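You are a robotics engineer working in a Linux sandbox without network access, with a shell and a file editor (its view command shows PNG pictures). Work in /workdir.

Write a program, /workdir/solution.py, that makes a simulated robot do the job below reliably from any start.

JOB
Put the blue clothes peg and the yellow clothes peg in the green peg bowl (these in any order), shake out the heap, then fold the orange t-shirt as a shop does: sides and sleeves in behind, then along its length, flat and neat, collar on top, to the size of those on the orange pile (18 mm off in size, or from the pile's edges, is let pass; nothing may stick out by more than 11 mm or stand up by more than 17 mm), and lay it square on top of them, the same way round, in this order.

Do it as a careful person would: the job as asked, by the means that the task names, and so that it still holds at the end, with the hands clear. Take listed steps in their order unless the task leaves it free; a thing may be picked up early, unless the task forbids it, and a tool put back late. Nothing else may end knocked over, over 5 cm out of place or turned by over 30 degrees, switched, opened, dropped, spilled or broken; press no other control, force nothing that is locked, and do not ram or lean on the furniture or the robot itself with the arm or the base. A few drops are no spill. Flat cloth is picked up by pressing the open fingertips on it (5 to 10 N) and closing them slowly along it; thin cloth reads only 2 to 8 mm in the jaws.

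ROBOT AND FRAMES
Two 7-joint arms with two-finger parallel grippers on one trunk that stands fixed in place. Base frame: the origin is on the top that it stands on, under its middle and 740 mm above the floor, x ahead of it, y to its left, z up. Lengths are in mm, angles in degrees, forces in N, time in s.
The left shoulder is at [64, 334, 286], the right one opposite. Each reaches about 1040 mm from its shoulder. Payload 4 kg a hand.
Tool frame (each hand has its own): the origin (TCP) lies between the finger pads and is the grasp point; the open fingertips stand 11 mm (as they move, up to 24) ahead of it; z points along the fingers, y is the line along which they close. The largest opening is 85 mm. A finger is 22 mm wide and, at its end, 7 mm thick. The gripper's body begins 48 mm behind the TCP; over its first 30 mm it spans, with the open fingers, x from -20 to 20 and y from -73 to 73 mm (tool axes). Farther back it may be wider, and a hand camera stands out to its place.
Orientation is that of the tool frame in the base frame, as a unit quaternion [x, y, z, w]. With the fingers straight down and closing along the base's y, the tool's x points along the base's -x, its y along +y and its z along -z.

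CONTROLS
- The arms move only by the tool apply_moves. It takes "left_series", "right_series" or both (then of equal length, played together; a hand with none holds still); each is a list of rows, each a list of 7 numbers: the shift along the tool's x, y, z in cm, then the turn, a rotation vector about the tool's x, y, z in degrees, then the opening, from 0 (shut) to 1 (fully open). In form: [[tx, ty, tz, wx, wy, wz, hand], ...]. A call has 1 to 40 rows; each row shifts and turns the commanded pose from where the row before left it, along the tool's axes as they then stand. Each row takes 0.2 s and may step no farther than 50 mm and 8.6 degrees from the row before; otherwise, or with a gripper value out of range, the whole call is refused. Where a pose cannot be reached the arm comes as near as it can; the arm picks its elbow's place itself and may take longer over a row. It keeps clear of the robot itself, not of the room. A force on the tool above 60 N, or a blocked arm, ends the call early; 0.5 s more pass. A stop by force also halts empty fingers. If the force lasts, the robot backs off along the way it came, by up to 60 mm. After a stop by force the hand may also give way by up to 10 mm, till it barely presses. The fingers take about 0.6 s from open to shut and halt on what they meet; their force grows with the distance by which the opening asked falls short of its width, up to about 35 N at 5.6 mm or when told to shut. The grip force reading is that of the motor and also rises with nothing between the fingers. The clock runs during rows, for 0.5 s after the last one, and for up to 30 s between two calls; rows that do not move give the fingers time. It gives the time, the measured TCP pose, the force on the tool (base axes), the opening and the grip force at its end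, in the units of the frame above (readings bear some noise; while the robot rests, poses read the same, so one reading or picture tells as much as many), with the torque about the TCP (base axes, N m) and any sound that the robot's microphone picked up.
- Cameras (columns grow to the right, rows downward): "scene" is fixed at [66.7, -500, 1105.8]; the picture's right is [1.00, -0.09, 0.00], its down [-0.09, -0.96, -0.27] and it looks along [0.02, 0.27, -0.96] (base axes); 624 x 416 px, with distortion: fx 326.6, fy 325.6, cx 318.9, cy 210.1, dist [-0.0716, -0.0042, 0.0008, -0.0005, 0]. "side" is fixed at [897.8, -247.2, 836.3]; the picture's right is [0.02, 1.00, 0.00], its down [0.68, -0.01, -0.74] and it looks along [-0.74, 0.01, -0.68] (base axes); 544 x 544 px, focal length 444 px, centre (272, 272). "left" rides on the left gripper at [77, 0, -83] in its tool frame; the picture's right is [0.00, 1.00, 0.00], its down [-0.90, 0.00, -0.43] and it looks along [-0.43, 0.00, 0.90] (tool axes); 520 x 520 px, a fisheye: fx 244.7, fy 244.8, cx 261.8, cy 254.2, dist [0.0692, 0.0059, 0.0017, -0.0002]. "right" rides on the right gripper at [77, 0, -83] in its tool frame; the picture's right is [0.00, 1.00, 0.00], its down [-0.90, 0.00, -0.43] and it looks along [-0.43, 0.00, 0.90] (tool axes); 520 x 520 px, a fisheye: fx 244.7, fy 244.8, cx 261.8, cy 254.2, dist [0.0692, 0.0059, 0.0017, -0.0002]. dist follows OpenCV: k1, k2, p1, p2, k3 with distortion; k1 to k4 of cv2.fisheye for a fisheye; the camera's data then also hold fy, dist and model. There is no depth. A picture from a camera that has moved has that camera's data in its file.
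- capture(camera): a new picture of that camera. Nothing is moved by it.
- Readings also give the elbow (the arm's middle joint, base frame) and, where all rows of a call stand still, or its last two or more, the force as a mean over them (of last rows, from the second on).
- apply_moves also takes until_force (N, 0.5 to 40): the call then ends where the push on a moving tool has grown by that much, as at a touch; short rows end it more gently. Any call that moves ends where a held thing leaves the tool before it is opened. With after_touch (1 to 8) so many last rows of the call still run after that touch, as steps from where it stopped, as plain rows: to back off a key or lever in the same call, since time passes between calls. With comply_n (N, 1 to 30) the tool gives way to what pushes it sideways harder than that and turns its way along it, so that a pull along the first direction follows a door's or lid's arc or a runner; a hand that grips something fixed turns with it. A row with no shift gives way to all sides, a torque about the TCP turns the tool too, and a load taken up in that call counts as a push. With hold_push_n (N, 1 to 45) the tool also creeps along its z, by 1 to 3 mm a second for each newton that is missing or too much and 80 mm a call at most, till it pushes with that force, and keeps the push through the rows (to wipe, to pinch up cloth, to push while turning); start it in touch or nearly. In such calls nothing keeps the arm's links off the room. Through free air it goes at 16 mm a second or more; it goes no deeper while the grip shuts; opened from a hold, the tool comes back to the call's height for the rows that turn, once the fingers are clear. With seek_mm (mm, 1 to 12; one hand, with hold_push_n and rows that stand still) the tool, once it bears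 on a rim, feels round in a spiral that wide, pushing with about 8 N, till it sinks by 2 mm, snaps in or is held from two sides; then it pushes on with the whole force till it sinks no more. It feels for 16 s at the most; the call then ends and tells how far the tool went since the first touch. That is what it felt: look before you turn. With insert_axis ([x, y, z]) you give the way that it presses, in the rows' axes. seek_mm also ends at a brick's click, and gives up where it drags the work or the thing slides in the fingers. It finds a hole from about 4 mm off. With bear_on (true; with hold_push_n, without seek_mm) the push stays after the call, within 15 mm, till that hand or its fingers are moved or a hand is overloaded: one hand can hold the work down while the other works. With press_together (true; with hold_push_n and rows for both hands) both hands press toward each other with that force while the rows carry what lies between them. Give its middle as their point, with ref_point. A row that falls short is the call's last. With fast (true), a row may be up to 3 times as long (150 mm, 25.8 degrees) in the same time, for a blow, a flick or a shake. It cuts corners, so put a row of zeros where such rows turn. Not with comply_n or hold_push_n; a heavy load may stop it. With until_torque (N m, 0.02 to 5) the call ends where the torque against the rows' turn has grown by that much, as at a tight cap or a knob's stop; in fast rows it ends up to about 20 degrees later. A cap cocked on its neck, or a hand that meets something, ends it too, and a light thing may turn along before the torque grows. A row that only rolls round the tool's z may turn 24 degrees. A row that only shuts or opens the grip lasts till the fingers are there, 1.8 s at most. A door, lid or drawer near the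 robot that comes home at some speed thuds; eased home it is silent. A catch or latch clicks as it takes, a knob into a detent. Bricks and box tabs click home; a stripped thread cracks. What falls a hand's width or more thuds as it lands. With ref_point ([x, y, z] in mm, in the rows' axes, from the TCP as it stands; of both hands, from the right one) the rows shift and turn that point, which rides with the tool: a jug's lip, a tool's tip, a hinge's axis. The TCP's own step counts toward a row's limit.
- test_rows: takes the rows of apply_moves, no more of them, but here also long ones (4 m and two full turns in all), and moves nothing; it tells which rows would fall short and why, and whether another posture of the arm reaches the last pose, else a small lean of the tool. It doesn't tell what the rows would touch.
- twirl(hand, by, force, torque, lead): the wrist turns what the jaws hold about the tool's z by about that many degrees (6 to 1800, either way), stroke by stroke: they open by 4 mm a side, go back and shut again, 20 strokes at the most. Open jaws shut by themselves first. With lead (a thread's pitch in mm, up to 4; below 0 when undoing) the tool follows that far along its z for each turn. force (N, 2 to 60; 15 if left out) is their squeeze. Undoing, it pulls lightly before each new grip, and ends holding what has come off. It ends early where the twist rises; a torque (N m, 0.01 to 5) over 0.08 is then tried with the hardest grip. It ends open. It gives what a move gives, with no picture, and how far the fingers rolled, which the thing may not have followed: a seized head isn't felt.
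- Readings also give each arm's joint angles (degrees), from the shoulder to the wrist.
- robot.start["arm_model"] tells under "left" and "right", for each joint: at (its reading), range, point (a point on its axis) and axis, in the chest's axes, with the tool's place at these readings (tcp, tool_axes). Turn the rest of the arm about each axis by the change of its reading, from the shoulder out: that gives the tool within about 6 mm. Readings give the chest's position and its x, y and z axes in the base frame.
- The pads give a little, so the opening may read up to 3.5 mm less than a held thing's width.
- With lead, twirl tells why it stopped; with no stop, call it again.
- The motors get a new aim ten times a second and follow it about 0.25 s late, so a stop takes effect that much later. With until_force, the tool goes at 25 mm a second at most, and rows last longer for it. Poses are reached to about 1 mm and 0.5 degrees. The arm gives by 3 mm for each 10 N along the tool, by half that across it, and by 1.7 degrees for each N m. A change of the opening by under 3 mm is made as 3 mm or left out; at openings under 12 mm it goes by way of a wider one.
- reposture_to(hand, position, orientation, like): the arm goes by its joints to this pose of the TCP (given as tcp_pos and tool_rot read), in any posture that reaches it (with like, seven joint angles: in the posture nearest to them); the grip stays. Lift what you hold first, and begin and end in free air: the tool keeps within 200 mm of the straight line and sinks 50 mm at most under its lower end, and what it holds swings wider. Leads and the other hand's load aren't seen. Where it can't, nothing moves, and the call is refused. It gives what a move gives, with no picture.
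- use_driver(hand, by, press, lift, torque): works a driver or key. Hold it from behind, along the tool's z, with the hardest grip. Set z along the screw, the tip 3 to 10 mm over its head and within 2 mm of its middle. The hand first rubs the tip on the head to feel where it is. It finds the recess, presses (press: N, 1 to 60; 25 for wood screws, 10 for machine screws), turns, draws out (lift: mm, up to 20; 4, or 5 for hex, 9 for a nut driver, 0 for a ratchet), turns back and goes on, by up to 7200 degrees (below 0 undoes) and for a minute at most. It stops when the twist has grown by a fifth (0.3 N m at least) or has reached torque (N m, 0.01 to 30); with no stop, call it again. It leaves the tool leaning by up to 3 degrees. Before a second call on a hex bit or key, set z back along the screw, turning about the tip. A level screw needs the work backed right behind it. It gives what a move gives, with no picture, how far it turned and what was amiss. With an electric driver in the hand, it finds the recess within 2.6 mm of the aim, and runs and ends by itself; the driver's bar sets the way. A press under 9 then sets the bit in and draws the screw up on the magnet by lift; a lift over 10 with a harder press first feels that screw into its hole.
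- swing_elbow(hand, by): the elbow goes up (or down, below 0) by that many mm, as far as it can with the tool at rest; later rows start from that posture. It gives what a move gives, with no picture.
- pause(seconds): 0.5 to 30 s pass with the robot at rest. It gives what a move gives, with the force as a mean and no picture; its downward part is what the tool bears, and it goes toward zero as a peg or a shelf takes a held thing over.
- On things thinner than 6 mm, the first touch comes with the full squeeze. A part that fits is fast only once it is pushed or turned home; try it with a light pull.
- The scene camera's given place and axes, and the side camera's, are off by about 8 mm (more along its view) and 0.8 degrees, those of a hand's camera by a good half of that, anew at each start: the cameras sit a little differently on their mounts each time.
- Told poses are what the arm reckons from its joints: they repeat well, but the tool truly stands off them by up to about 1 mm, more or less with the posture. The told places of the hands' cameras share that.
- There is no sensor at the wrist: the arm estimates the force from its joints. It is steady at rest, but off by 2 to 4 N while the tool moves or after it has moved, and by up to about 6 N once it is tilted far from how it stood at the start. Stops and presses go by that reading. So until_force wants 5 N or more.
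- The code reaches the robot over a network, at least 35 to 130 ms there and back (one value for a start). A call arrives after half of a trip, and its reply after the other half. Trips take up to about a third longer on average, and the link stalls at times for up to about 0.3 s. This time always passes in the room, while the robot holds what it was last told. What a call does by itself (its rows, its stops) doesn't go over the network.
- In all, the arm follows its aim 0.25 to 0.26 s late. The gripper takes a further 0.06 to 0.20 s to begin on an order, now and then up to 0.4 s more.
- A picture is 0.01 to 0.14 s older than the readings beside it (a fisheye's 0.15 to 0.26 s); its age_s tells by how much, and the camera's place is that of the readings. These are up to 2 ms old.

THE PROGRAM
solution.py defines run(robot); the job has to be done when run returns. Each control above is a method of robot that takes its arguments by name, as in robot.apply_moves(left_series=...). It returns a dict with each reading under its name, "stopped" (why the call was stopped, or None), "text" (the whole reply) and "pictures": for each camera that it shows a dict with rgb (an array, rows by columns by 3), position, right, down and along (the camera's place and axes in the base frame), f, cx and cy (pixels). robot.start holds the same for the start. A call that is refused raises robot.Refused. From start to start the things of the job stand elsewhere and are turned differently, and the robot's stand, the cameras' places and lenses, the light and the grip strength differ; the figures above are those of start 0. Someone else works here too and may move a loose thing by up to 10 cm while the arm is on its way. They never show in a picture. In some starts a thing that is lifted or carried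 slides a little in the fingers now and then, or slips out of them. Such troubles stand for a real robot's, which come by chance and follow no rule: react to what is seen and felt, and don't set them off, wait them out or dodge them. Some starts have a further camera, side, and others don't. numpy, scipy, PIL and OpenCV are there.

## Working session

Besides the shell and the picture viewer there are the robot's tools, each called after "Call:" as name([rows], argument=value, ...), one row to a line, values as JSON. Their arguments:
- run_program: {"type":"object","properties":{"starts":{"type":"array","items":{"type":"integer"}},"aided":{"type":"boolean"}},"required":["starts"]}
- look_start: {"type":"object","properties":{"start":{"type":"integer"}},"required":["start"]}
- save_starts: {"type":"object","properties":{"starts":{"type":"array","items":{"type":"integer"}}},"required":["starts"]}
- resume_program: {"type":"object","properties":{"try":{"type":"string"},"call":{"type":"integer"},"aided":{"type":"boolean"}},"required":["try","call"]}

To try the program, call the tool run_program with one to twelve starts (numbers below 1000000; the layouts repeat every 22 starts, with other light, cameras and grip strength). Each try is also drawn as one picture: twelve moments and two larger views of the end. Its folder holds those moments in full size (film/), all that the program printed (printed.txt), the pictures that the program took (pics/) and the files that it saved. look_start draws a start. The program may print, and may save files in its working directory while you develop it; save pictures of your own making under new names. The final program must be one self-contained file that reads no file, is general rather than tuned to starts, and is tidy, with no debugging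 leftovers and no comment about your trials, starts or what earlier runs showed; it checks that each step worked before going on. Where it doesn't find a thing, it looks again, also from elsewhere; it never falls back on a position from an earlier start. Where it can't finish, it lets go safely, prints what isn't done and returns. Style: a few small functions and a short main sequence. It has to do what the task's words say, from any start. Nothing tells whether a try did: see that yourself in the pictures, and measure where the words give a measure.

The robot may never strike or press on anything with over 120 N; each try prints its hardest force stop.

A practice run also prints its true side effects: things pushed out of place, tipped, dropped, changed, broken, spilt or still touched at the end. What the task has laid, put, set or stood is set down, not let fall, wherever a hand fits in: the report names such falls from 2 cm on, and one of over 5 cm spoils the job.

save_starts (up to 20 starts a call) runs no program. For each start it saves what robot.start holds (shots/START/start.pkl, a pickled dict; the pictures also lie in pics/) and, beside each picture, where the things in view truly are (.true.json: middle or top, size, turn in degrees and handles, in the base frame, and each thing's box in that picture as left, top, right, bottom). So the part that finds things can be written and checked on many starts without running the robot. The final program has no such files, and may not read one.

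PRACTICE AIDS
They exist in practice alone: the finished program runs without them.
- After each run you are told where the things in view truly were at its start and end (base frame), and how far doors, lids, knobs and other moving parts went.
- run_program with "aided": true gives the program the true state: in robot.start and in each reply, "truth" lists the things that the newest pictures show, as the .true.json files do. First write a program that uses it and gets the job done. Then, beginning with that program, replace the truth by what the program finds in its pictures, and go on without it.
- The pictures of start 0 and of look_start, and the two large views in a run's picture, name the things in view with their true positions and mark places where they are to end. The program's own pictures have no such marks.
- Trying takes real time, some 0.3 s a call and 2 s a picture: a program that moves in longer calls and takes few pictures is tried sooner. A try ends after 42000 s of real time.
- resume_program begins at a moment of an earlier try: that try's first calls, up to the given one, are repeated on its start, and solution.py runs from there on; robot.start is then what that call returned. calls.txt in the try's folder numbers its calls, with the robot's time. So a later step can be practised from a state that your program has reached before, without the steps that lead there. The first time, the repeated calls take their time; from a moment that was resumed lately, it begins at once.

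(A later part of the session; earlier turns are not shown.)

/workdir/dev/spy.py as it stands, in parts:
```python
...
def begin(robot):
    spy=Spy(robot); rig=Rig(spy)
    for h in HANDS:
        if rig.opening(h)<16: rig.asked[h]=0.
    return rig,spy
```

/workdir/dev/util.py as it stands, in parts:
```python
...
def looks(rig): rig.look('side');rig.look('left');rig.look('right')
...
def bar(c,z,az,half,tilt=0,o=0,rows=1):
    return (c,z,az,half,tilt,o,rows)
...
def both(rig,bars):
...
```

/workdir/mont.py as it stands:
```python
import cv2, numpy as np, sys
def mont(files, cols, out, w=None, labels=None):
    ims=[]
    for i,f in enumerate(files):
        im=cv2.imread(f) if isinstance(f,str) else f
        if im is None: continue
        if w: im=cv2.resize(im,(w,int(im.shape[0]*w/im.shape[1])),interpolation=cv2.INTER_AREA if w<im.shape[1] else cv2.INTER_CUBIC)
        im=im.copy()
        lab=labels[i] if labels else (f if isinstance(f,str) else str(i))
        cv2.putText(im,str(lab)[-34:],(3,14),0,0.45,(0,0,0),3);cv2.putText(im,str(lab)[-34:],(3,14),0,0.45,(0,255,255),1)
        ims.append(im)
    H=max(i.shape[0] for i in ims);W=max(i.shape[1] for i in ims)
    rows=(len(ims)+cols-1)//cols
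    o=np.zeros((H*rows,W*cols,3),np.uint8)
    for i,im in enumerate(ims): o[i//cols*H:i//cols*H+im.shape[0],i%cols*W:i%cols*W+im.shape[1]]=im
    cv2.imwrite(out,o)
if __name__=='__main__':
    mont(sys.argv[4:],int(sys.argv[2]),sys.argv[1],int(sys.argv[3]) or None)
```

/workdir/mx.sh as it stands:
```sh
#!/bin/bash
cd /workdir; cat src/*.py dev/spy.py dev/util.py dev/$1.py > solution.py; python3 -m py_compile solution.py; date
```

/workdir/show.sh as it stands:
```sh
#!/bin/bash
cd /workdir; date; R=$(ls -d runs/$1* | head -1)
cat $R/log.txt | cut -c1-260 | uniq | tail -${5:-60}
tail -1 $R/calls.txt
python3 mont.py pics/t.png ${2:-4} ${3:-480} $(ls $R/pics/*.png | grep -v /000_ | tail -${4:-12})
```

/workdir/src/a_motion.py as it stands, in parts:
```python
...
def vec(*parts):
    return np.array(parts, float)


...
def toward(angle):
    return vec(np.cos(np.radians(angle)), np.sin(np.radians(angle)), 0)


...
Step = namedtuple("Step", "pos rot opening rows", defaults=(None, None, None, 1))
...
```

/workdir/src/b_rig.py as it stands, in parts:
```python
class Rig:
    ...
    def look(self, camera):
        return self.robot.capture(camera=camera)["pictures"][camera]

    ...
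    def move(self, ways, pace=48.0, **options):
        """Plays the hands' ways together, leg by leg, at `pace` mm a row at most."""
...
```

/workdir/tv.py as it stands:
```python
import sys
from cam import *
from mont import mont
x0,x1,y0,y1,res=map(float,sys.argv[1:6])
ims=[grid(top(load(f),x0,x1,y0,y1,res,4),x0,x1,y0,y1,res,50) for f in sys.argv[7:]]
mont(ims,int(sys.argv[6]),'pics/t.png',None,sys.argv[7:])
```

View /workdir/pics/t.png

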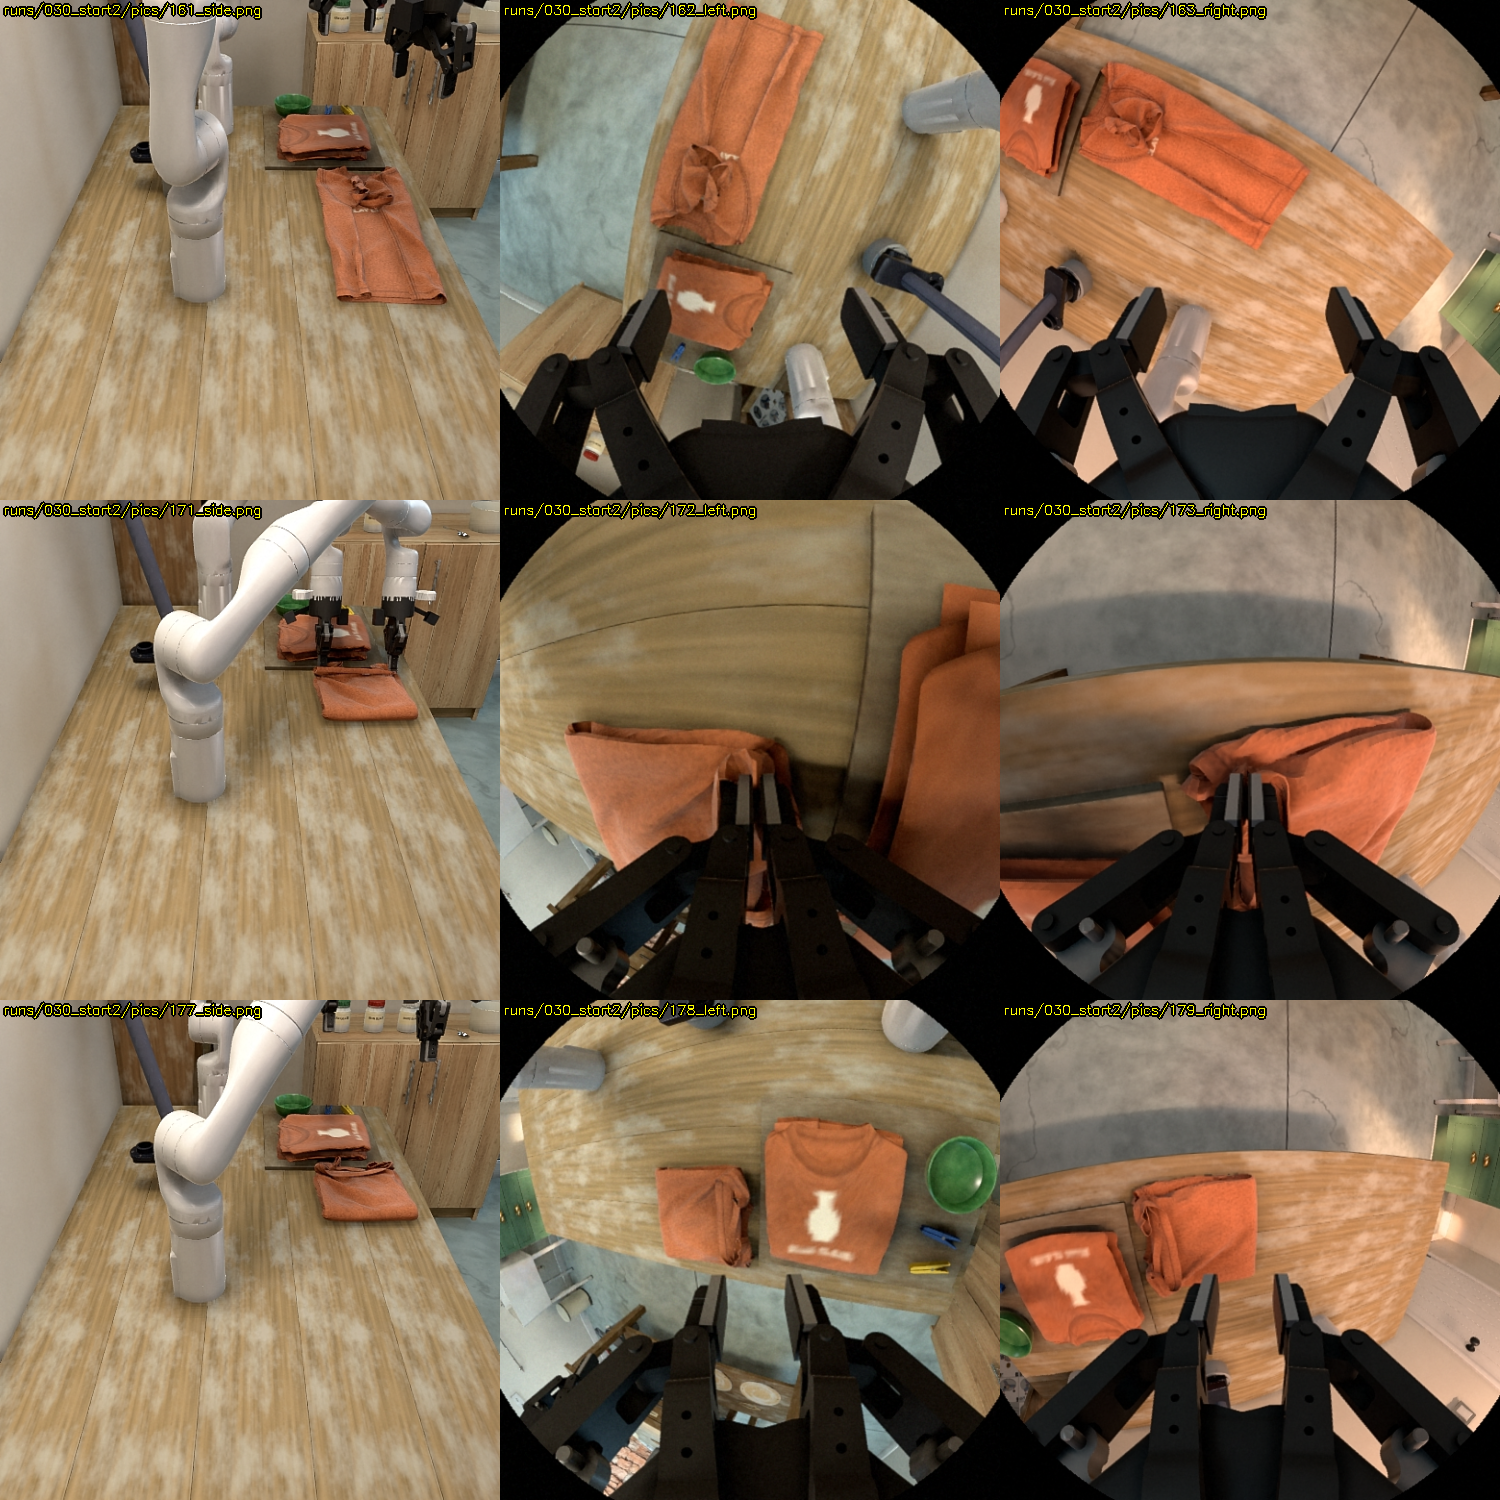

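```bash
cd /workdir && for r in 021 022 023; do echo == $r; cut -c1-200 runs/${r}_start2/log.txt | uniq | grep -v captu | tail -22; done;  ./py tv.py 150 600 -450 200 1 2 $(ls runs/021_start2/pics/*t.png | tail -2)
```

```text
== 021
      T [[180,-351,10],[491,-358,8],[569,-25,-48],[171,-3,1]] neck [372,88,2] open 0.88 top 25.0
1 [191|1] apply   L[465,67,81] o40.3 F[0,1,-1] q[24,40,-14,96,12,46,47] R[438,-334,82] o40.0 F[0,-1,2] q[-22,33,-29,116,26,37,66]
2 [192|7] apply   L[466,66,25] o40.3 F[-1,1,4] q[25,46,-12,98,14,38,45] R[437,-336,26] o40.3 F[-1,-2,7] q[-17,39,-23,119,32,27,61]
      T [[180,-351,9],[489,-356,16],[569,-25,-48],[171,-3,1]] neck [373,88,2] open 0.88 top 25.0
3 [194|22] apply   L[467,65,26] o4.0 F[1,-1,6] q[25,45,-12,98,14,38,45] R[436,-335,27] o4.0 F[-2,-1,14] q[-17,39,-22,119,32,27,60]
      T [[190,-352,11],[473,-358,13],[570,-10,-44],[173,0,1]] neck [392,87,2] open 0.84 top 29.0
4 [197|56] apply   L[477,69,28] o4.0 F[-1,0,4] q[24,46,-12,96,13,39,47] R[449,-337,28] o3.7 F[-4,-1,14] q[-18,40,-23,117,32,29,61]
      T [[190,-348,11],[418,-355,2],[339,3,1],[174,1,1]] neck [401,93,2] open 0.72 top 31.0
5 [200|79] apply   L[486,66,83] o40.0 F[1,0,-1] q[23,41,-13,93,12,48,49] R[457,-335,81] o39.7 F[-1,-2,1] q[-21,35,-29,113,26,38,66]
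      T [[189,-348,11],[404,-353,2],[338,1,1],[174,1,1]] neck [399,94,2] open 0.72 top 31.0
6 [203|81] apply   L[331,-31,379] o85.2 F[0,0,-1] q[40,16,-16,75,3,85,14] R[400,-300,380] o85.2 F[-1,-1,0] q[-25,2,-28,92,-2,82,27]
10 [206|85] apply   L[279,70,83] o40.3 F[1,0,1] q[38,27,-16,124,14,31,26] R[256,-336,83] o40.0 F[1,0,2] q[-24,24,-28,138,18,34,71]
11 [207|90] apply   L[281,70,24] o40.9 F[0,0,5] q[41,36,-11,126,18,20,22] R[259,-335,24] o41.2 F[1,-1,8] q[-14,34,-17,141,28,20,62]
      T [[189,-347,11],[404,-353,2],[338,1,1],[174,1,1]] neck [399,94,2] open 0.72 top 30.0
12 [209|105] apply   L[281,69,26] o4.0 F[0,-1,7] q[41,35,-11,126,18,19,22] R[251,-335,27] o2.8 F[-1,-1,20] q[-14,34,-17,142,28,20,61]
      T [[195,-349,11],[398,-354,2],[336,0,1],[177,9,1]] neck [386,93,2] open 0.69 top 34.0
13 [213|140] apply   L[268,73,28] o4.0 F[1,2,7] q[43,34,-10,128,18,18,21] R[249,-337,29] o2.8 F[4,-2,17] q[-15,33,-17,142,28,19,62]
      T [[279,-354,2],[398,-354,1],[333,-4,1],[397,28,7]] neck [374,94,4] open 0.54 top 26.0
14 [216|168] apply   L[259,70,81] o40.0 F[1,1,1] q[40,26,-16,126,14,29,24] R[233,-335,79] o40.0 F[1,-2,1] q[-24,23,-28,142,19,31,69]
      T [[294,-353,2],[398,-354,2],[332,-4,1],[397,28,6]] neck [378,94,2] open 0.54 top 28.0
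15 [219|169] apply   L[330,-31,380] o85.2 F[0,1,0] q[39,16,-18,75,4,85,13] R[400,-299,380] o85.2 F[0,-1,0] q[-27,1,-31,92,-2,82,27]
== 022
      T [[290,-351,2],[399,-353,2],[332,-4,1],[397,27,6]] neck [378,94,2] open 0.54 top 27.0
4 [229|31] apply   L[449,-132,28] o6.8 F[1,1,7] q[50,56,0,70,0,54,-47] R[269,-122,29] o5.6 F[0,-1,14] q[44,32,-1,135,2,13,-50]
      T [[282,-334,2],[406,-334,2],[331,-17,1],[398,12,6]] neck [377,78,2] open 0.51 top 29.0
8 [233|68] apply   L[447,-132,271] o5.9 F[1,1,0] q[50,43,0,49,0,88,-47] R[268,-122,270] o5.3 F[1,-1,0] q[42,1,-3,113,0,66,-48]
      T [[268,-127,31],[456,-146,30],[372,-142,91],[361,-132,87]] neck [366,-104,36] open 0.1 top 267.0
      T [[268,-131,31],[458,-147,31],[372,-146,92],[360,-137,87]] neck [365,-111,36] open 0.1 top 267.0
      T [[268,-133,31],[458,-148,30],[372,-146,92],[360,-136,87]] neck [365,-110,36] open 0.1 top 267.0
      T [[267,-134,31],[457,-149,30],[372,-146,92],[360,-136,87]] neck [365,-108,36] open 0.11 top 267.0
12 [237|117] apply   L[232,310,334] o4.0 F[1,-1,0] q[29,-5,23,109,0,95,-97] R[235,129,332] o4.7 F[0,-2,0] q[48,34,-20,60,-7,96,24]
      T [[218,128,90],[213,323,94],[227,242,151],[225,222,149]] neck [187,227,103] open 0.11 top 331.0
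      T [[218,129,90],[219,323,94],[228,242,152],[226,222,149]] neck [190,227,103] open 0.11 top 331.0
      T [[219,129,90],[225,323,94],[229,242,152],[226,223,149]] neck [194,228,102] open 0.11 top 331.0
      T [[221,129,90],[231,322,93],[232,242,152],[227,223,149]] neck [198,228,102] open 0.1 top 331.0
16 [240|187] apply   L[469,315,86] o4.0 F[-2,1,4] q[17,45,25,91,-17,70,-77] R[472,132,85] o4.7 F[-1,0,3] q[38,68,-14,36,-1,91,46]
      T [[263,126,60],[279,334,40],[336,243,65],[327,223,60]] neck [258,222,55] open 0.3 top 87.0
      T [[263,126,60],[279,335,40],[336,243,65],[327,223,60]] neck [258,222,55] open 0.3 top 87.0
      T [[263,126,60],[279,334,40],[336,243,65],[327,223,60]] neck [258,222,55] open 0.3 top 87.0
      T [[263,126,60],[279,335,40],[337,243,65],[327,223,60]] neck [258,222,55] open 0.3 top 86.0
20 [242|205] apply   L[495,314,141] o40.9 F[0,1,0] q[16,42,26,83,-16,78,-78] R[499,133,139] o40.9 F[-1,-1,1] q[39,74,-13,13,-1,109,46]
      T [[264,125,60],[280,334,39],[337,243,65],[327,223,59]] neck [258,221,55] open 0.31 top 86.0
21 [247|207] apply   L[400,380,280] o82.8 F[1,0,-1] q[-13,5,4,108,-11,66,82] R[340,0,222] o82.8 F[1,-2,1] q[14,10,-28,124,-25,23,50]
{'blue clothes peg': {'name': 'blue clothes peg', 'centre': [381.0, 414.0, 20.0], 'size': [72.0, 18.0, 15.0], 'yaw': 78.0, 'tilt': 0, 'foot_top_z': [12.0, 27.0]}, 'green peg bowl': {'name': 'green peg
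== 023
      T [[283,-333,2],[400,-337,2],[330,-19,1],[396,11,6]] neck [375,77,2] open 0.51 top 31.0 C[[466,67],[262,76],[231,-327],[443,-347]]
1 [232|29] apply   L[454,-25,214] o5.6 F[1,0,0] q[42,34,-1,76,0,70,-39] R[273,-15,214] o5.9 F[1,-1,1] q[53,16,-3,106,0,58,-59]
      T [[296,-87,2],[417,-93,2],[389,-46,36],[368,-37,31]] neck [373,51,2] open 0.21 top 212.0 C[[459,53],[258,57],[247,-96],[456,-115]]
      T [[296,-87,2],[417,-93,2],[388,-46,36],[368,-38,31]] neck [373,51,2] open 0.21 top 212.0 C[[459,53],[258,57],[247,-96],[456,-115]]
      T [[296,-87,2],[417,-93,2],[388,-47,36],[367,-39,31]] neck [373,51,2] open 0.21 top 212.0 C[[459,53],[258,57],[247,-96],[456,-115]]
      T [[296,-87,2],[417,-93,2],[388,-47,36],[366,-41,31]] neck [373,51,2] open 0.21 top 212.0 C[[459,53],[258,57],[247,-96],[456,-115]]
5 [235|55] apply   L[448,-109,140] o5.6 F[2,1,1] q[53,51,2,58,5,78,-50] R[266,-98,139] o5.9 F[1,1,3] q[38,12,-4,132,-12,30,-34]
      T [[297,-87,2],[417,-93,2],[392,-46,1],[364,-43,1]] neck [373,51,2] open 0.22 top 136.0 C[[463,48],[258,52],[248,-104],[467,-111]]
9 [240|115] apply   L[444,-224,49] o5.6 F[0,1,0] q[58,75,3,23,3,91,-54] R[264,-191,67] o5.9 F[0,-2,0] q[-28,59,-86,145,79,53,-118]
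      T [[298,-107,1],[416,-120,2],[397,-81,6],[373,-73,2]] neck [381,-6,2] open 0.27 top 61.0 C[[475,-22],[257,-4],[244,-188],[463,-224]]
10 [242|128] apply   L[442,-232,46] o5.6 F[1,1,2] q[58,77,3,18,3,94,-55] R[264,-196,64] o7.1 F[0,0,2] q[-29,59,-86,145,79,53,-117]
      T [[299,-108,1],[417,-124,2],[400,-88,6],[376,-79,2]] neck [386,-13,2] open 0.27 top 59.0 C[[480,-32],[262,-8],[245,-195],[461,-232]]
11 [244|138] apply   L[450,-100,300] o39.7 F[1,1,0] q[52,47,3,37,5,104,-46] R[301,-331,302] o40.3 F[1,0,1] q[-67,58,-130,114,38,97,-70]
      T [[299,-108,1],[417,-124,2],[400,-87,5],[375,-77,1]] neck [386,-13,2] open 0.29 top 44.0 C[[478,-30],[261,-8],[239,-212],[457,-242]]
12 [246|140] apply   L[330,-30,380] o85.2 F[1,0,0] q[42,16,-15,75,3,85,14] R[400,-299,380] o85.2 F[0,-2,1] q[-53,44,-116,91,42,102,-26]
```

View /workdir/pics/t.png

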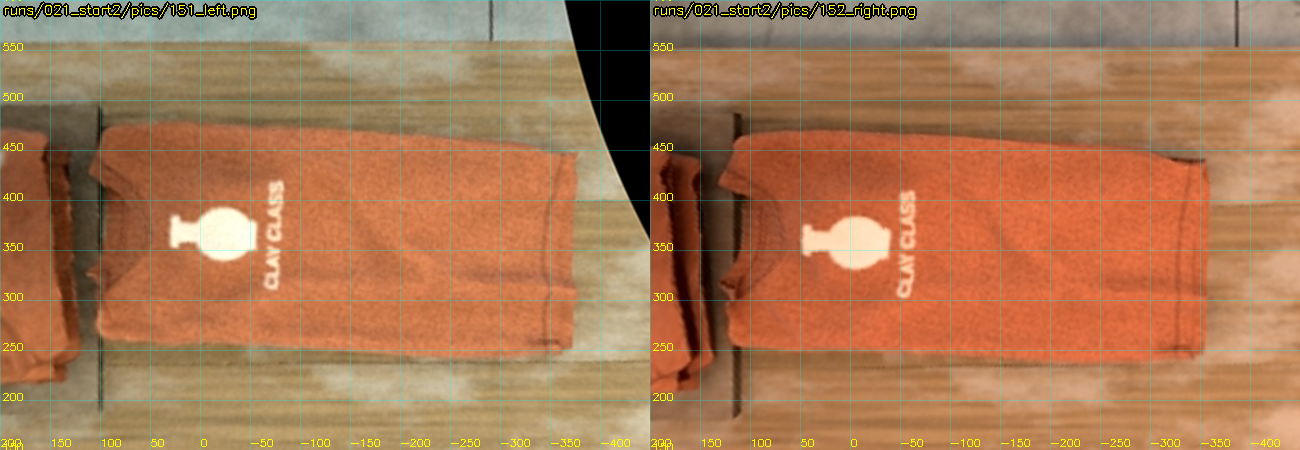

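```bash
cd /workdir && cat >> dev/util.py <<'EOF'
def barpinch(rig,c,az,H,rest,o=40,z=1,push=None,tilt=0):
    B=[bar(c,z+70,az,H,tilt,o),bar(c,z+11,az,H,tilt,o),bar(c,z,az,H,tilt,o,2),bar(c,z+1,az,H,tilt)]
    w=both(rig,B+rest)
    rig.move({h:w[h][1:3] for h in w})
    if push: rig.move({h:[Step(rows=1),Step(opening=0)] for h in w},hold_push_n=push)
    else: rig.move({h:w[h][3:4]+[Step(rows=2)] for h in w})
    return {h:w[h][4:] for h in w}
def play(rig,w,a,b=None,**k): rig.move({h:w[h][a:b] for h in w},**k)
EOF
cat > dev/e12.py <<'EOF'
def run(robot):
    rig,spy=begin(robot)
    az=-93;H=86;d=toward(az)[:2]
    c=vec(348,-277)
    rig.move({'right':[Step(vec(480,-400,300))]})
    w=barpinch(rig,c,az,H,[bar(c-70*d,95,az,H),bar(c,30,az,H),bar(c+12*d,12,az,H,rows=2),bar(c+20*d,20,az,H,0,36,2),bar(c+25*d,70,az,H,0,40,2)])
    play(rig,w,0,1,pace=40);rig.look('side');play(rig,w,1,3,pace=40);play(rig,w,3);rig.look('side')
    c=vec(357,-135);H=88
    w=barpinch(rig,c,az,H,[bar(c+50*d,115,az,H),bar(c+150*d,165,az,H,-10),bar(c+250*d,110,az,H,-20),bar(c+300*d,25,az,H,-25),bar(c+310*d,30,az,H,-25,36,2),bar(c+300*d,90,az,H,-25,40,2),bar(c+170*d,270,az,H,-10,60,2)],o=50)
    play(rig,w,0,2,pace=40);looks(rig);play(rig,w,2,4,pace=40);play(rig,w,4);looks(rig)
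EOF
./mx.sh e12
```

```text
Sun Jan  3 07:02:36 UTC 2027
```

Call:
resume_program(try="021_start2", call=112, aided=true)

```text
start 2: the program ran to its end; ended at 255 s after 23 calls; force stops 0; side effects: pile board was pushed out of place; picture: runs/031_start2/film.png
truly, at the start (base frame, mm): blue clothes peg middle [363.0, 19.0, 20.0], turned 83.0 degrees; green peg bowl middle [260.0, 8.0, 32.0], turned -84.0 degrees; yellow clothes peg middle [423.0, 24.0, 20.0], turned 107.0 degrees; orange t-shirt middle [141.0, -650.0, 35.0], its own corners (two of the hem, then the upper outer ends) [[221.0, -653.0, 2.0], [145.0, -674.0, 2.0], [122.0, -551.0, 1.0], [203.0, -721.0, 3.0]], the middle of its top edge [47.0, -601.0, 2.0], 18% lying open; folded orange t-shirt middle [344.0, -175.0, 43.0], turned 96.0 degrees; folded orange t-shirt middle [340.0, -182.0, 22.0], turned 93.0 degrees; shirt board middle [333.0, -109.0, 6.0], turned 95.0 degrees
truly, at the end (base frame, mm): blue clothes peg middle [381.0, 414.0, 20.0], turned 78.0 degrees; green peg bowl middle [278.0, 410.0, 32.0], turned -89.0 degrees; yellow clothes peg middle [441.0, 413.0, 20.0], turned 102.0 degrees; orange t-shirt middle [344.0, -355.0, 16.0], its own corners (two of the hem, then the upper outer ends) [[274.0, -271.0, 19.0], [429.0, -286.0, 12.0], [342.0, -308.0, 6.0], [365.0, -306.0, 20.0]], the middle of its top edge [357.0, -246.0, 2.0], 29% lying open
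```

```bash
cd /workdir && ./show.sh 031 4 480 8 | grep -v -e captu -e plan | uniq
```

```text
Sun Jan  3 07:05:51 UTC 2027
      T [[294,-353,2],[398,-354,2],[332,-4,1],[397,28,6]] neck [378,94,2] open 0.54 top 28.0 C[[465,86],[266,95],[243,-351],[442,-364]]
1 [221|1] apply   R[480,-400,301] o85.2 F[0,-2,-1] q[-33,16,-28,91,5,71,35]
2 [223|3] apply   L[263,-274,94] o40.0 F[-1,0,0] q[74,56,7,57,-6,68,-65]
3 [226|4] apply   R[433,-283,93] o40.3 F[0,-1,1] q[-4,29,-15,116,13,36,-23]
4 [227|10] apply   L[263,-274,26] o40.0 F[0,1,6] q[74,60,6,61,-6,60,-65] R[435,-282,27] o40.3 F[-2,-2,10] q[-1,37,-11,119,16,25,-26]
      T [[293,-353,2],[399,-354,2],[332,-4,1],[397,28,6]] neck [378,94,2] open 0.54 top 30.0 C[[465,86],[266,95],[243,-349],[441,-361]]
5 [229|27] apply   L[262,-273,28] o4.3 F[1,1,6] q[74,60,6,61,-6,59,-64] R[435,-281,28] o4.3 F[0,-1,13] q[0,37,-11,119,16,25,-26]
      T [[287,-348,2],[405,-346,2],[329,-16,1],[395,16,6]] neck [374,83,2] open 0.52 top 32.0 C[[463,74],[258,80],[246,-342],[438,-350]]
6 [230|39] apply   L[265,-201,116] o4.0 F[1,1,-1] q[72,45,6,75,-5,60,-62] R[437,-212,115] o4.0 F[0,-1,1] q[5,28,-17,112,12,42,-32]
      T [[280,-226,12],[409,-241,27],[329,-16,1],[395,16,5]] neck [374,83,2] open 0.39 top 110.0 C[[464,75],[257,80],[244,-240],[436,-257]]
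8 [232|55] apply   L[263,-286,36] o4.0 F[2,1,2] q[74,61,6,56,-6,63,-66] R[433,-294,37] o4.0 F[0,1,2] q[-4,36,-13,119,16,26,-24]
      T [[284,-234,2],[419,-272,1],[327,-28,1],[393,5,6]] neck [371,73,2] open 0.46 top 34.0 C[[460,64],[255,68],[238,-287],[434,-320]]
9 [234|67] apply   L[260,-296,93] o40.9 F[0,0,-1] q[74,59,6,50,-6,71,-66] R[432,-306,92] o41.2 F[1,-2,1] q[-8,28,-16,118,13,35,-20]
      T [[284,-233,2],[419,-273,2],[327,-28,1],[393,5,5]] neck [371,73,2] open 0.47 top 38.0 C[[461,64],[255,68],[239,-284],[436,-321]]
11 [236|69] apply   L[270,-130,92] o50.8 F[0,1,0] q[70,40,7,91,-6,49,-57]
12 [244|73] repos   R[445,-140,92] o41.2 F[1,-1,0] q[-11,49,-60,106,-129,-57,105]
13 [246|80] apply   L[270,-132,25] o50.8 F[-1,1,5] q[69,46,6,94,-7,40,-57] R[445,-139,25] o50.5 F[0,-2,9] q[-7,55,-54,108,-121,-50,99]
      T [[284,-233,2],[419,-273,2],[327,-28,1],[393,5,6]] neck [370,72,2] open 0.47 top 39.0 C[[461,64],[254,66],[239,-283],[436,-321]]
14 [248|105] apply   L[270,-132,29] o6.5 F[0,0,9] q[69,46,6,94,-7,40,-57] R[446,-139,28] o3.7 F[0,-2,10] q[-7,55,-54,108,-121,-50,100]
      T [[284,-233,2],[419,-273,2],[328,-38,1],[394,-10,6]] neck [372,56,2] open 0.44 top 44.0 C[[463,44],[259,51],[249,-283],[437,-320]]
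15 [250|126] apply   L[262,-274,183] o5.9 F[0,1,0] q[72,44,5,65,-9,63,-62] R[436,-285,186] o3.7 F[0,0,1] q[-30,37,-68,106,-136,-72,122]
      T [[276,-236,5],[423,-277,3],[347,-280,17],[371,-261,22]] neck [363,-199,2] open 0.18 top 182.0 C[[473,-208],[244,-190],[234,-310],[447,-322]]
19 [252|152] apply   L[255,-421,49] o5.9 F[0,0,0] q[72,63,0,56,-14,38,-59] R[430,-429,47] o3.7 F[0,0,1] q[-27,49,-47,119,-108,-64,109]
      T [[273,-273,20],[429,-287,14],[342,-308,6],[366,-307,20]] neck [357,-248,3] open 0.27 top 45.0 C[[474,-269],[237,-250],[231,-441],[444,-451]]
20 [255|164] apply   L[261,-298,288] o60.1 F[1,0,1] q[72,44,5,45,-8,82,-66] R[436,-306,289] o60.8 F[0,-1,0] q[-37,28,-72,95,-146,-84,136]
      T [[274,-271,19],[429,-286,12],[342,-308,6],[365,-306,20]] neck [357,-246,2] open 0.29 top 40.0 C[[474,-266],[238,-246],[232,-449],[450,-456]]
```

View /workdir/pics/t.png

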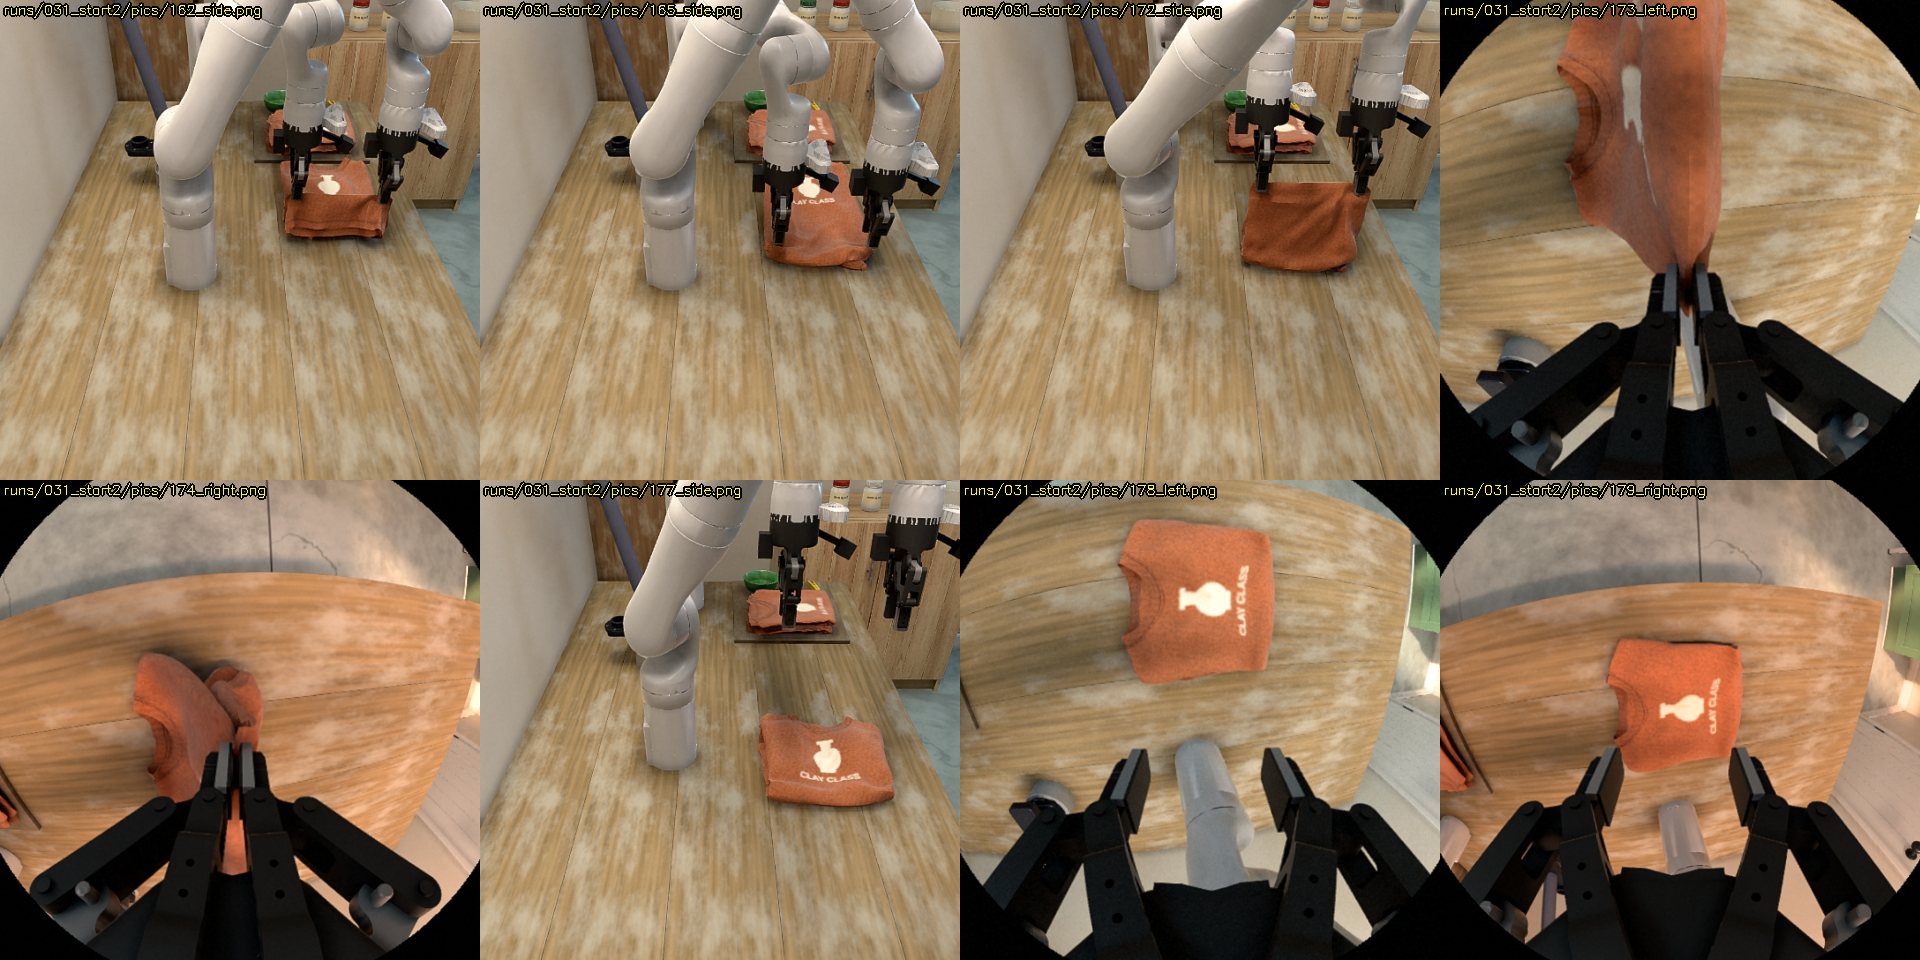

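```bash
cd /workdir && cat > dev/e12.py <<'EOF'
def run(robot):
    rig,spy=begin(robot)
    az=85;H=90;d=toward(az)[:2]
    c=vec(352,-300)
    rig.move({'left':[Step(vec(330,0,300)),Step(vec(480,-100,300))],'right':[Step(vec(430,-450,300)),Step(vec(330,-450,300))]})
    w=barpinch(rig,c,az,H,[bar(c-60*d,200,az,H,15),bar((350,-50),260,135,H),bar((465,221),240,181,H,-10),bar((440,221),195,181,H,-10),bar((305,221),72,181,H,-10),bar((300,221),66,181,H,-10,45,3),bar((300,221),130,181,H,-10,50,2),bar((330,221),300,181,H,-10,60,2)],o=50,z=3,tilt=10,push=10)
    looks(rig)
    play(rig,w,0,3,pace=40);looks(rig);play(rig,w,3,5,pace=30);play(rig,w,5);looks(rig)
EOF
./mx.sh e12
```

```text
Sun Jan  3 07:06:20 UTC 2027
```

Call:
resume_program(try="031_start2", call=135, aided=true)

```text
start 2: the program ran to its end; ended at 304 s after 17 calls; force stops 0; side effects: pile board was pushed out of place; picture: runs/032_start2/film.png
truly, at the start (base frame, mm): blue clothes peg middle [363.0, 19.0, 20.0], turned 83.0 degrees; green peg bowl middle [260.0, 8.0, 32.0], turned -84.0 degrees; yellow clothes peg middle [423.0, 24.0, 20.0], turned 107.0 degrees; orange t-shirt middle [141.0, -650.0, 35.0], its own corners (two of the hem, then the upper outer ends) [[221.0, -653.0, 2.0], [145.0, -674.0, 2.0], [122.0, -551.0, 1.0], [203.0, -721.0, 3.0]], the middle of its top edge [47.0, -601.0, 2.0], 18% lying open; folded orange t-shirt middle [344.0, -175.0, 43.0], turned 96.0 degrees; folded orange t-shirt middle [340.0, -182.0, 22.0], turned 93.0 degrees; shirt board middle [333.0, -109.0, 6.0], turned 95.0 degrees
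truly, at the end (base frame, mm): blue clothes peg middle [381.0, 414.0, 20.0], turned 78.0 degrees; green peg bowl middle [278.0, 410.0, 32.0], turned -89.0 degrees; yellow clothes peg middle [441.0, 413.0, 20.0], turned 102.0 degrees; orange t-shirt middle [364.0, 216.0, 68.0], its own corners (two of the hem, then the upper outer ends) [[294.0, 140.0, 64.0], [281.0, 276.0, 62.0], [331.0, 218.0, 60.0], [344.0, 228.0, 67.0]], the middle of its top edge [294.0, 223.0, 55.0], 27% lying open; folded orange t-shirt middle [346.0, 222.0, 43.0], turned 91.0 degrees; folded orange t-shirt middle [340.0, 215.0, 22.0], turned 88.0 degrees; shirt board middle [341.0, 289.0, 6.0], turned 90.0 degrees
```

```bash
cd /workdir && ./show.sh 032 3 480 9 | grep -v -e captu  | uniq
```

```text
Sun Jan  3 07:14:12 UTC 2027
      T [[274,-271,19],[429,-286,12],[342,-308,6],[365,-306,20]] neck [357,-246,2] open 0.29 top 40.0 C[[474,-266],[238,-246],[232,-449],[450,-456]]
1 [259|2] apply   L[480,-99,303] o60.1 F[0,1,0] q[46,37,10,56,-14,82,-34] R[330,-449,300] o60.8 F[2,-2,2] q[-89,28,-104,110,-144,-84,153]
   plan left room 1.00 way [1] of 2 cpu 0.11
   plan right room -13.90 way [0] of 2 cpu 0.14
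   plan left room -6.59 way [1] of 2 cpu 0.11
   plan right room -1.11 way [0] of 2 cpu 0.13
2 [271|10] repos   L[442,-304,94] o60.1 F[0,0,0] q[71,76,75,34,102,-88,146]
3 [283|18] repos   R[263,-289,95] o60.8 F[0,-2,1] q[-9,21,-42,142,-140,-35,-71]
4 [288|36] apply   L[443,-304,29] o50.5 F[0,0,6] q[69,75,50,38,123,-74,146] R[265,-286,28] o51.1 F[-1,0,12] q[-23,75,-87,145,-103,-84,-125]
      T [[274,-278,5],[425,-286,1],[341,-307,6],[365,-305,19]] neck [358,-243,2] open 0.29 top 37.0 C[[473,-264],[240,-251],[232,-449],[451,-455]]
5 [290|84] apply   L[443,-307,30] o7.8 F[1,0,10] q[69,75,50,38,123,-74,146] R[265,-287,33] o10.5 F[0,-3,11] q[-22,73,-87,145,-104,-83,-125]
      T [[272,-290,8],[423,-299,1],[340,-307,7],[365,-304,21]] neck [357,-255,2] open 0.26 top 37.0 C[[456,-444],[471,-286],[243,-266],[232,-445]]
9 [294|145] apply   L[437,-345,169] o7.1 F[-1,0,0] q[59,74,52,2,120,-93,126] R[258,-336,188] o10.5 F[2,-1,0] q[-42,56,-116,134,-134,-96,-102]
      T [[265,-340,164],[413,-337,134],[344,-336,127],[357,-345,140]] neck [343,-320,125] open 0.13 top 188.0 C[[466,-331],[228,-327],[233,-403],[443,-416]]
13 [301|245] apply   L[311,310,94] o6.8 F[2,0,2] q[51,37,68,131,139,-53,136] R[312,130,95] o9.6 F[0,1,3] q[24,76,-87,79,-114,-88,-12]
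      T [[306,140,70],[286,283,64],[330,218,60],[342,227,66]] neck [299,224,56] open 0.25 top 95.0 C[[478,116],[441,339],[280,337],[298,98]]
14 [304|265] apply   L[331,311,319] o60.5 F[0,0,1] q[79,20,100,104,164,-89,113] R[336,131,318] o61.1 F[0,-1,2] q[30,57,-88,51,-128,-109,2]
      T [[294,140,64],[281,276,62],[331,218,60],[344,228,67]] neck [294,223,55] open 0.27 top 94.0 C[[486,120],[446,339],[258,329],[284,99]]
```

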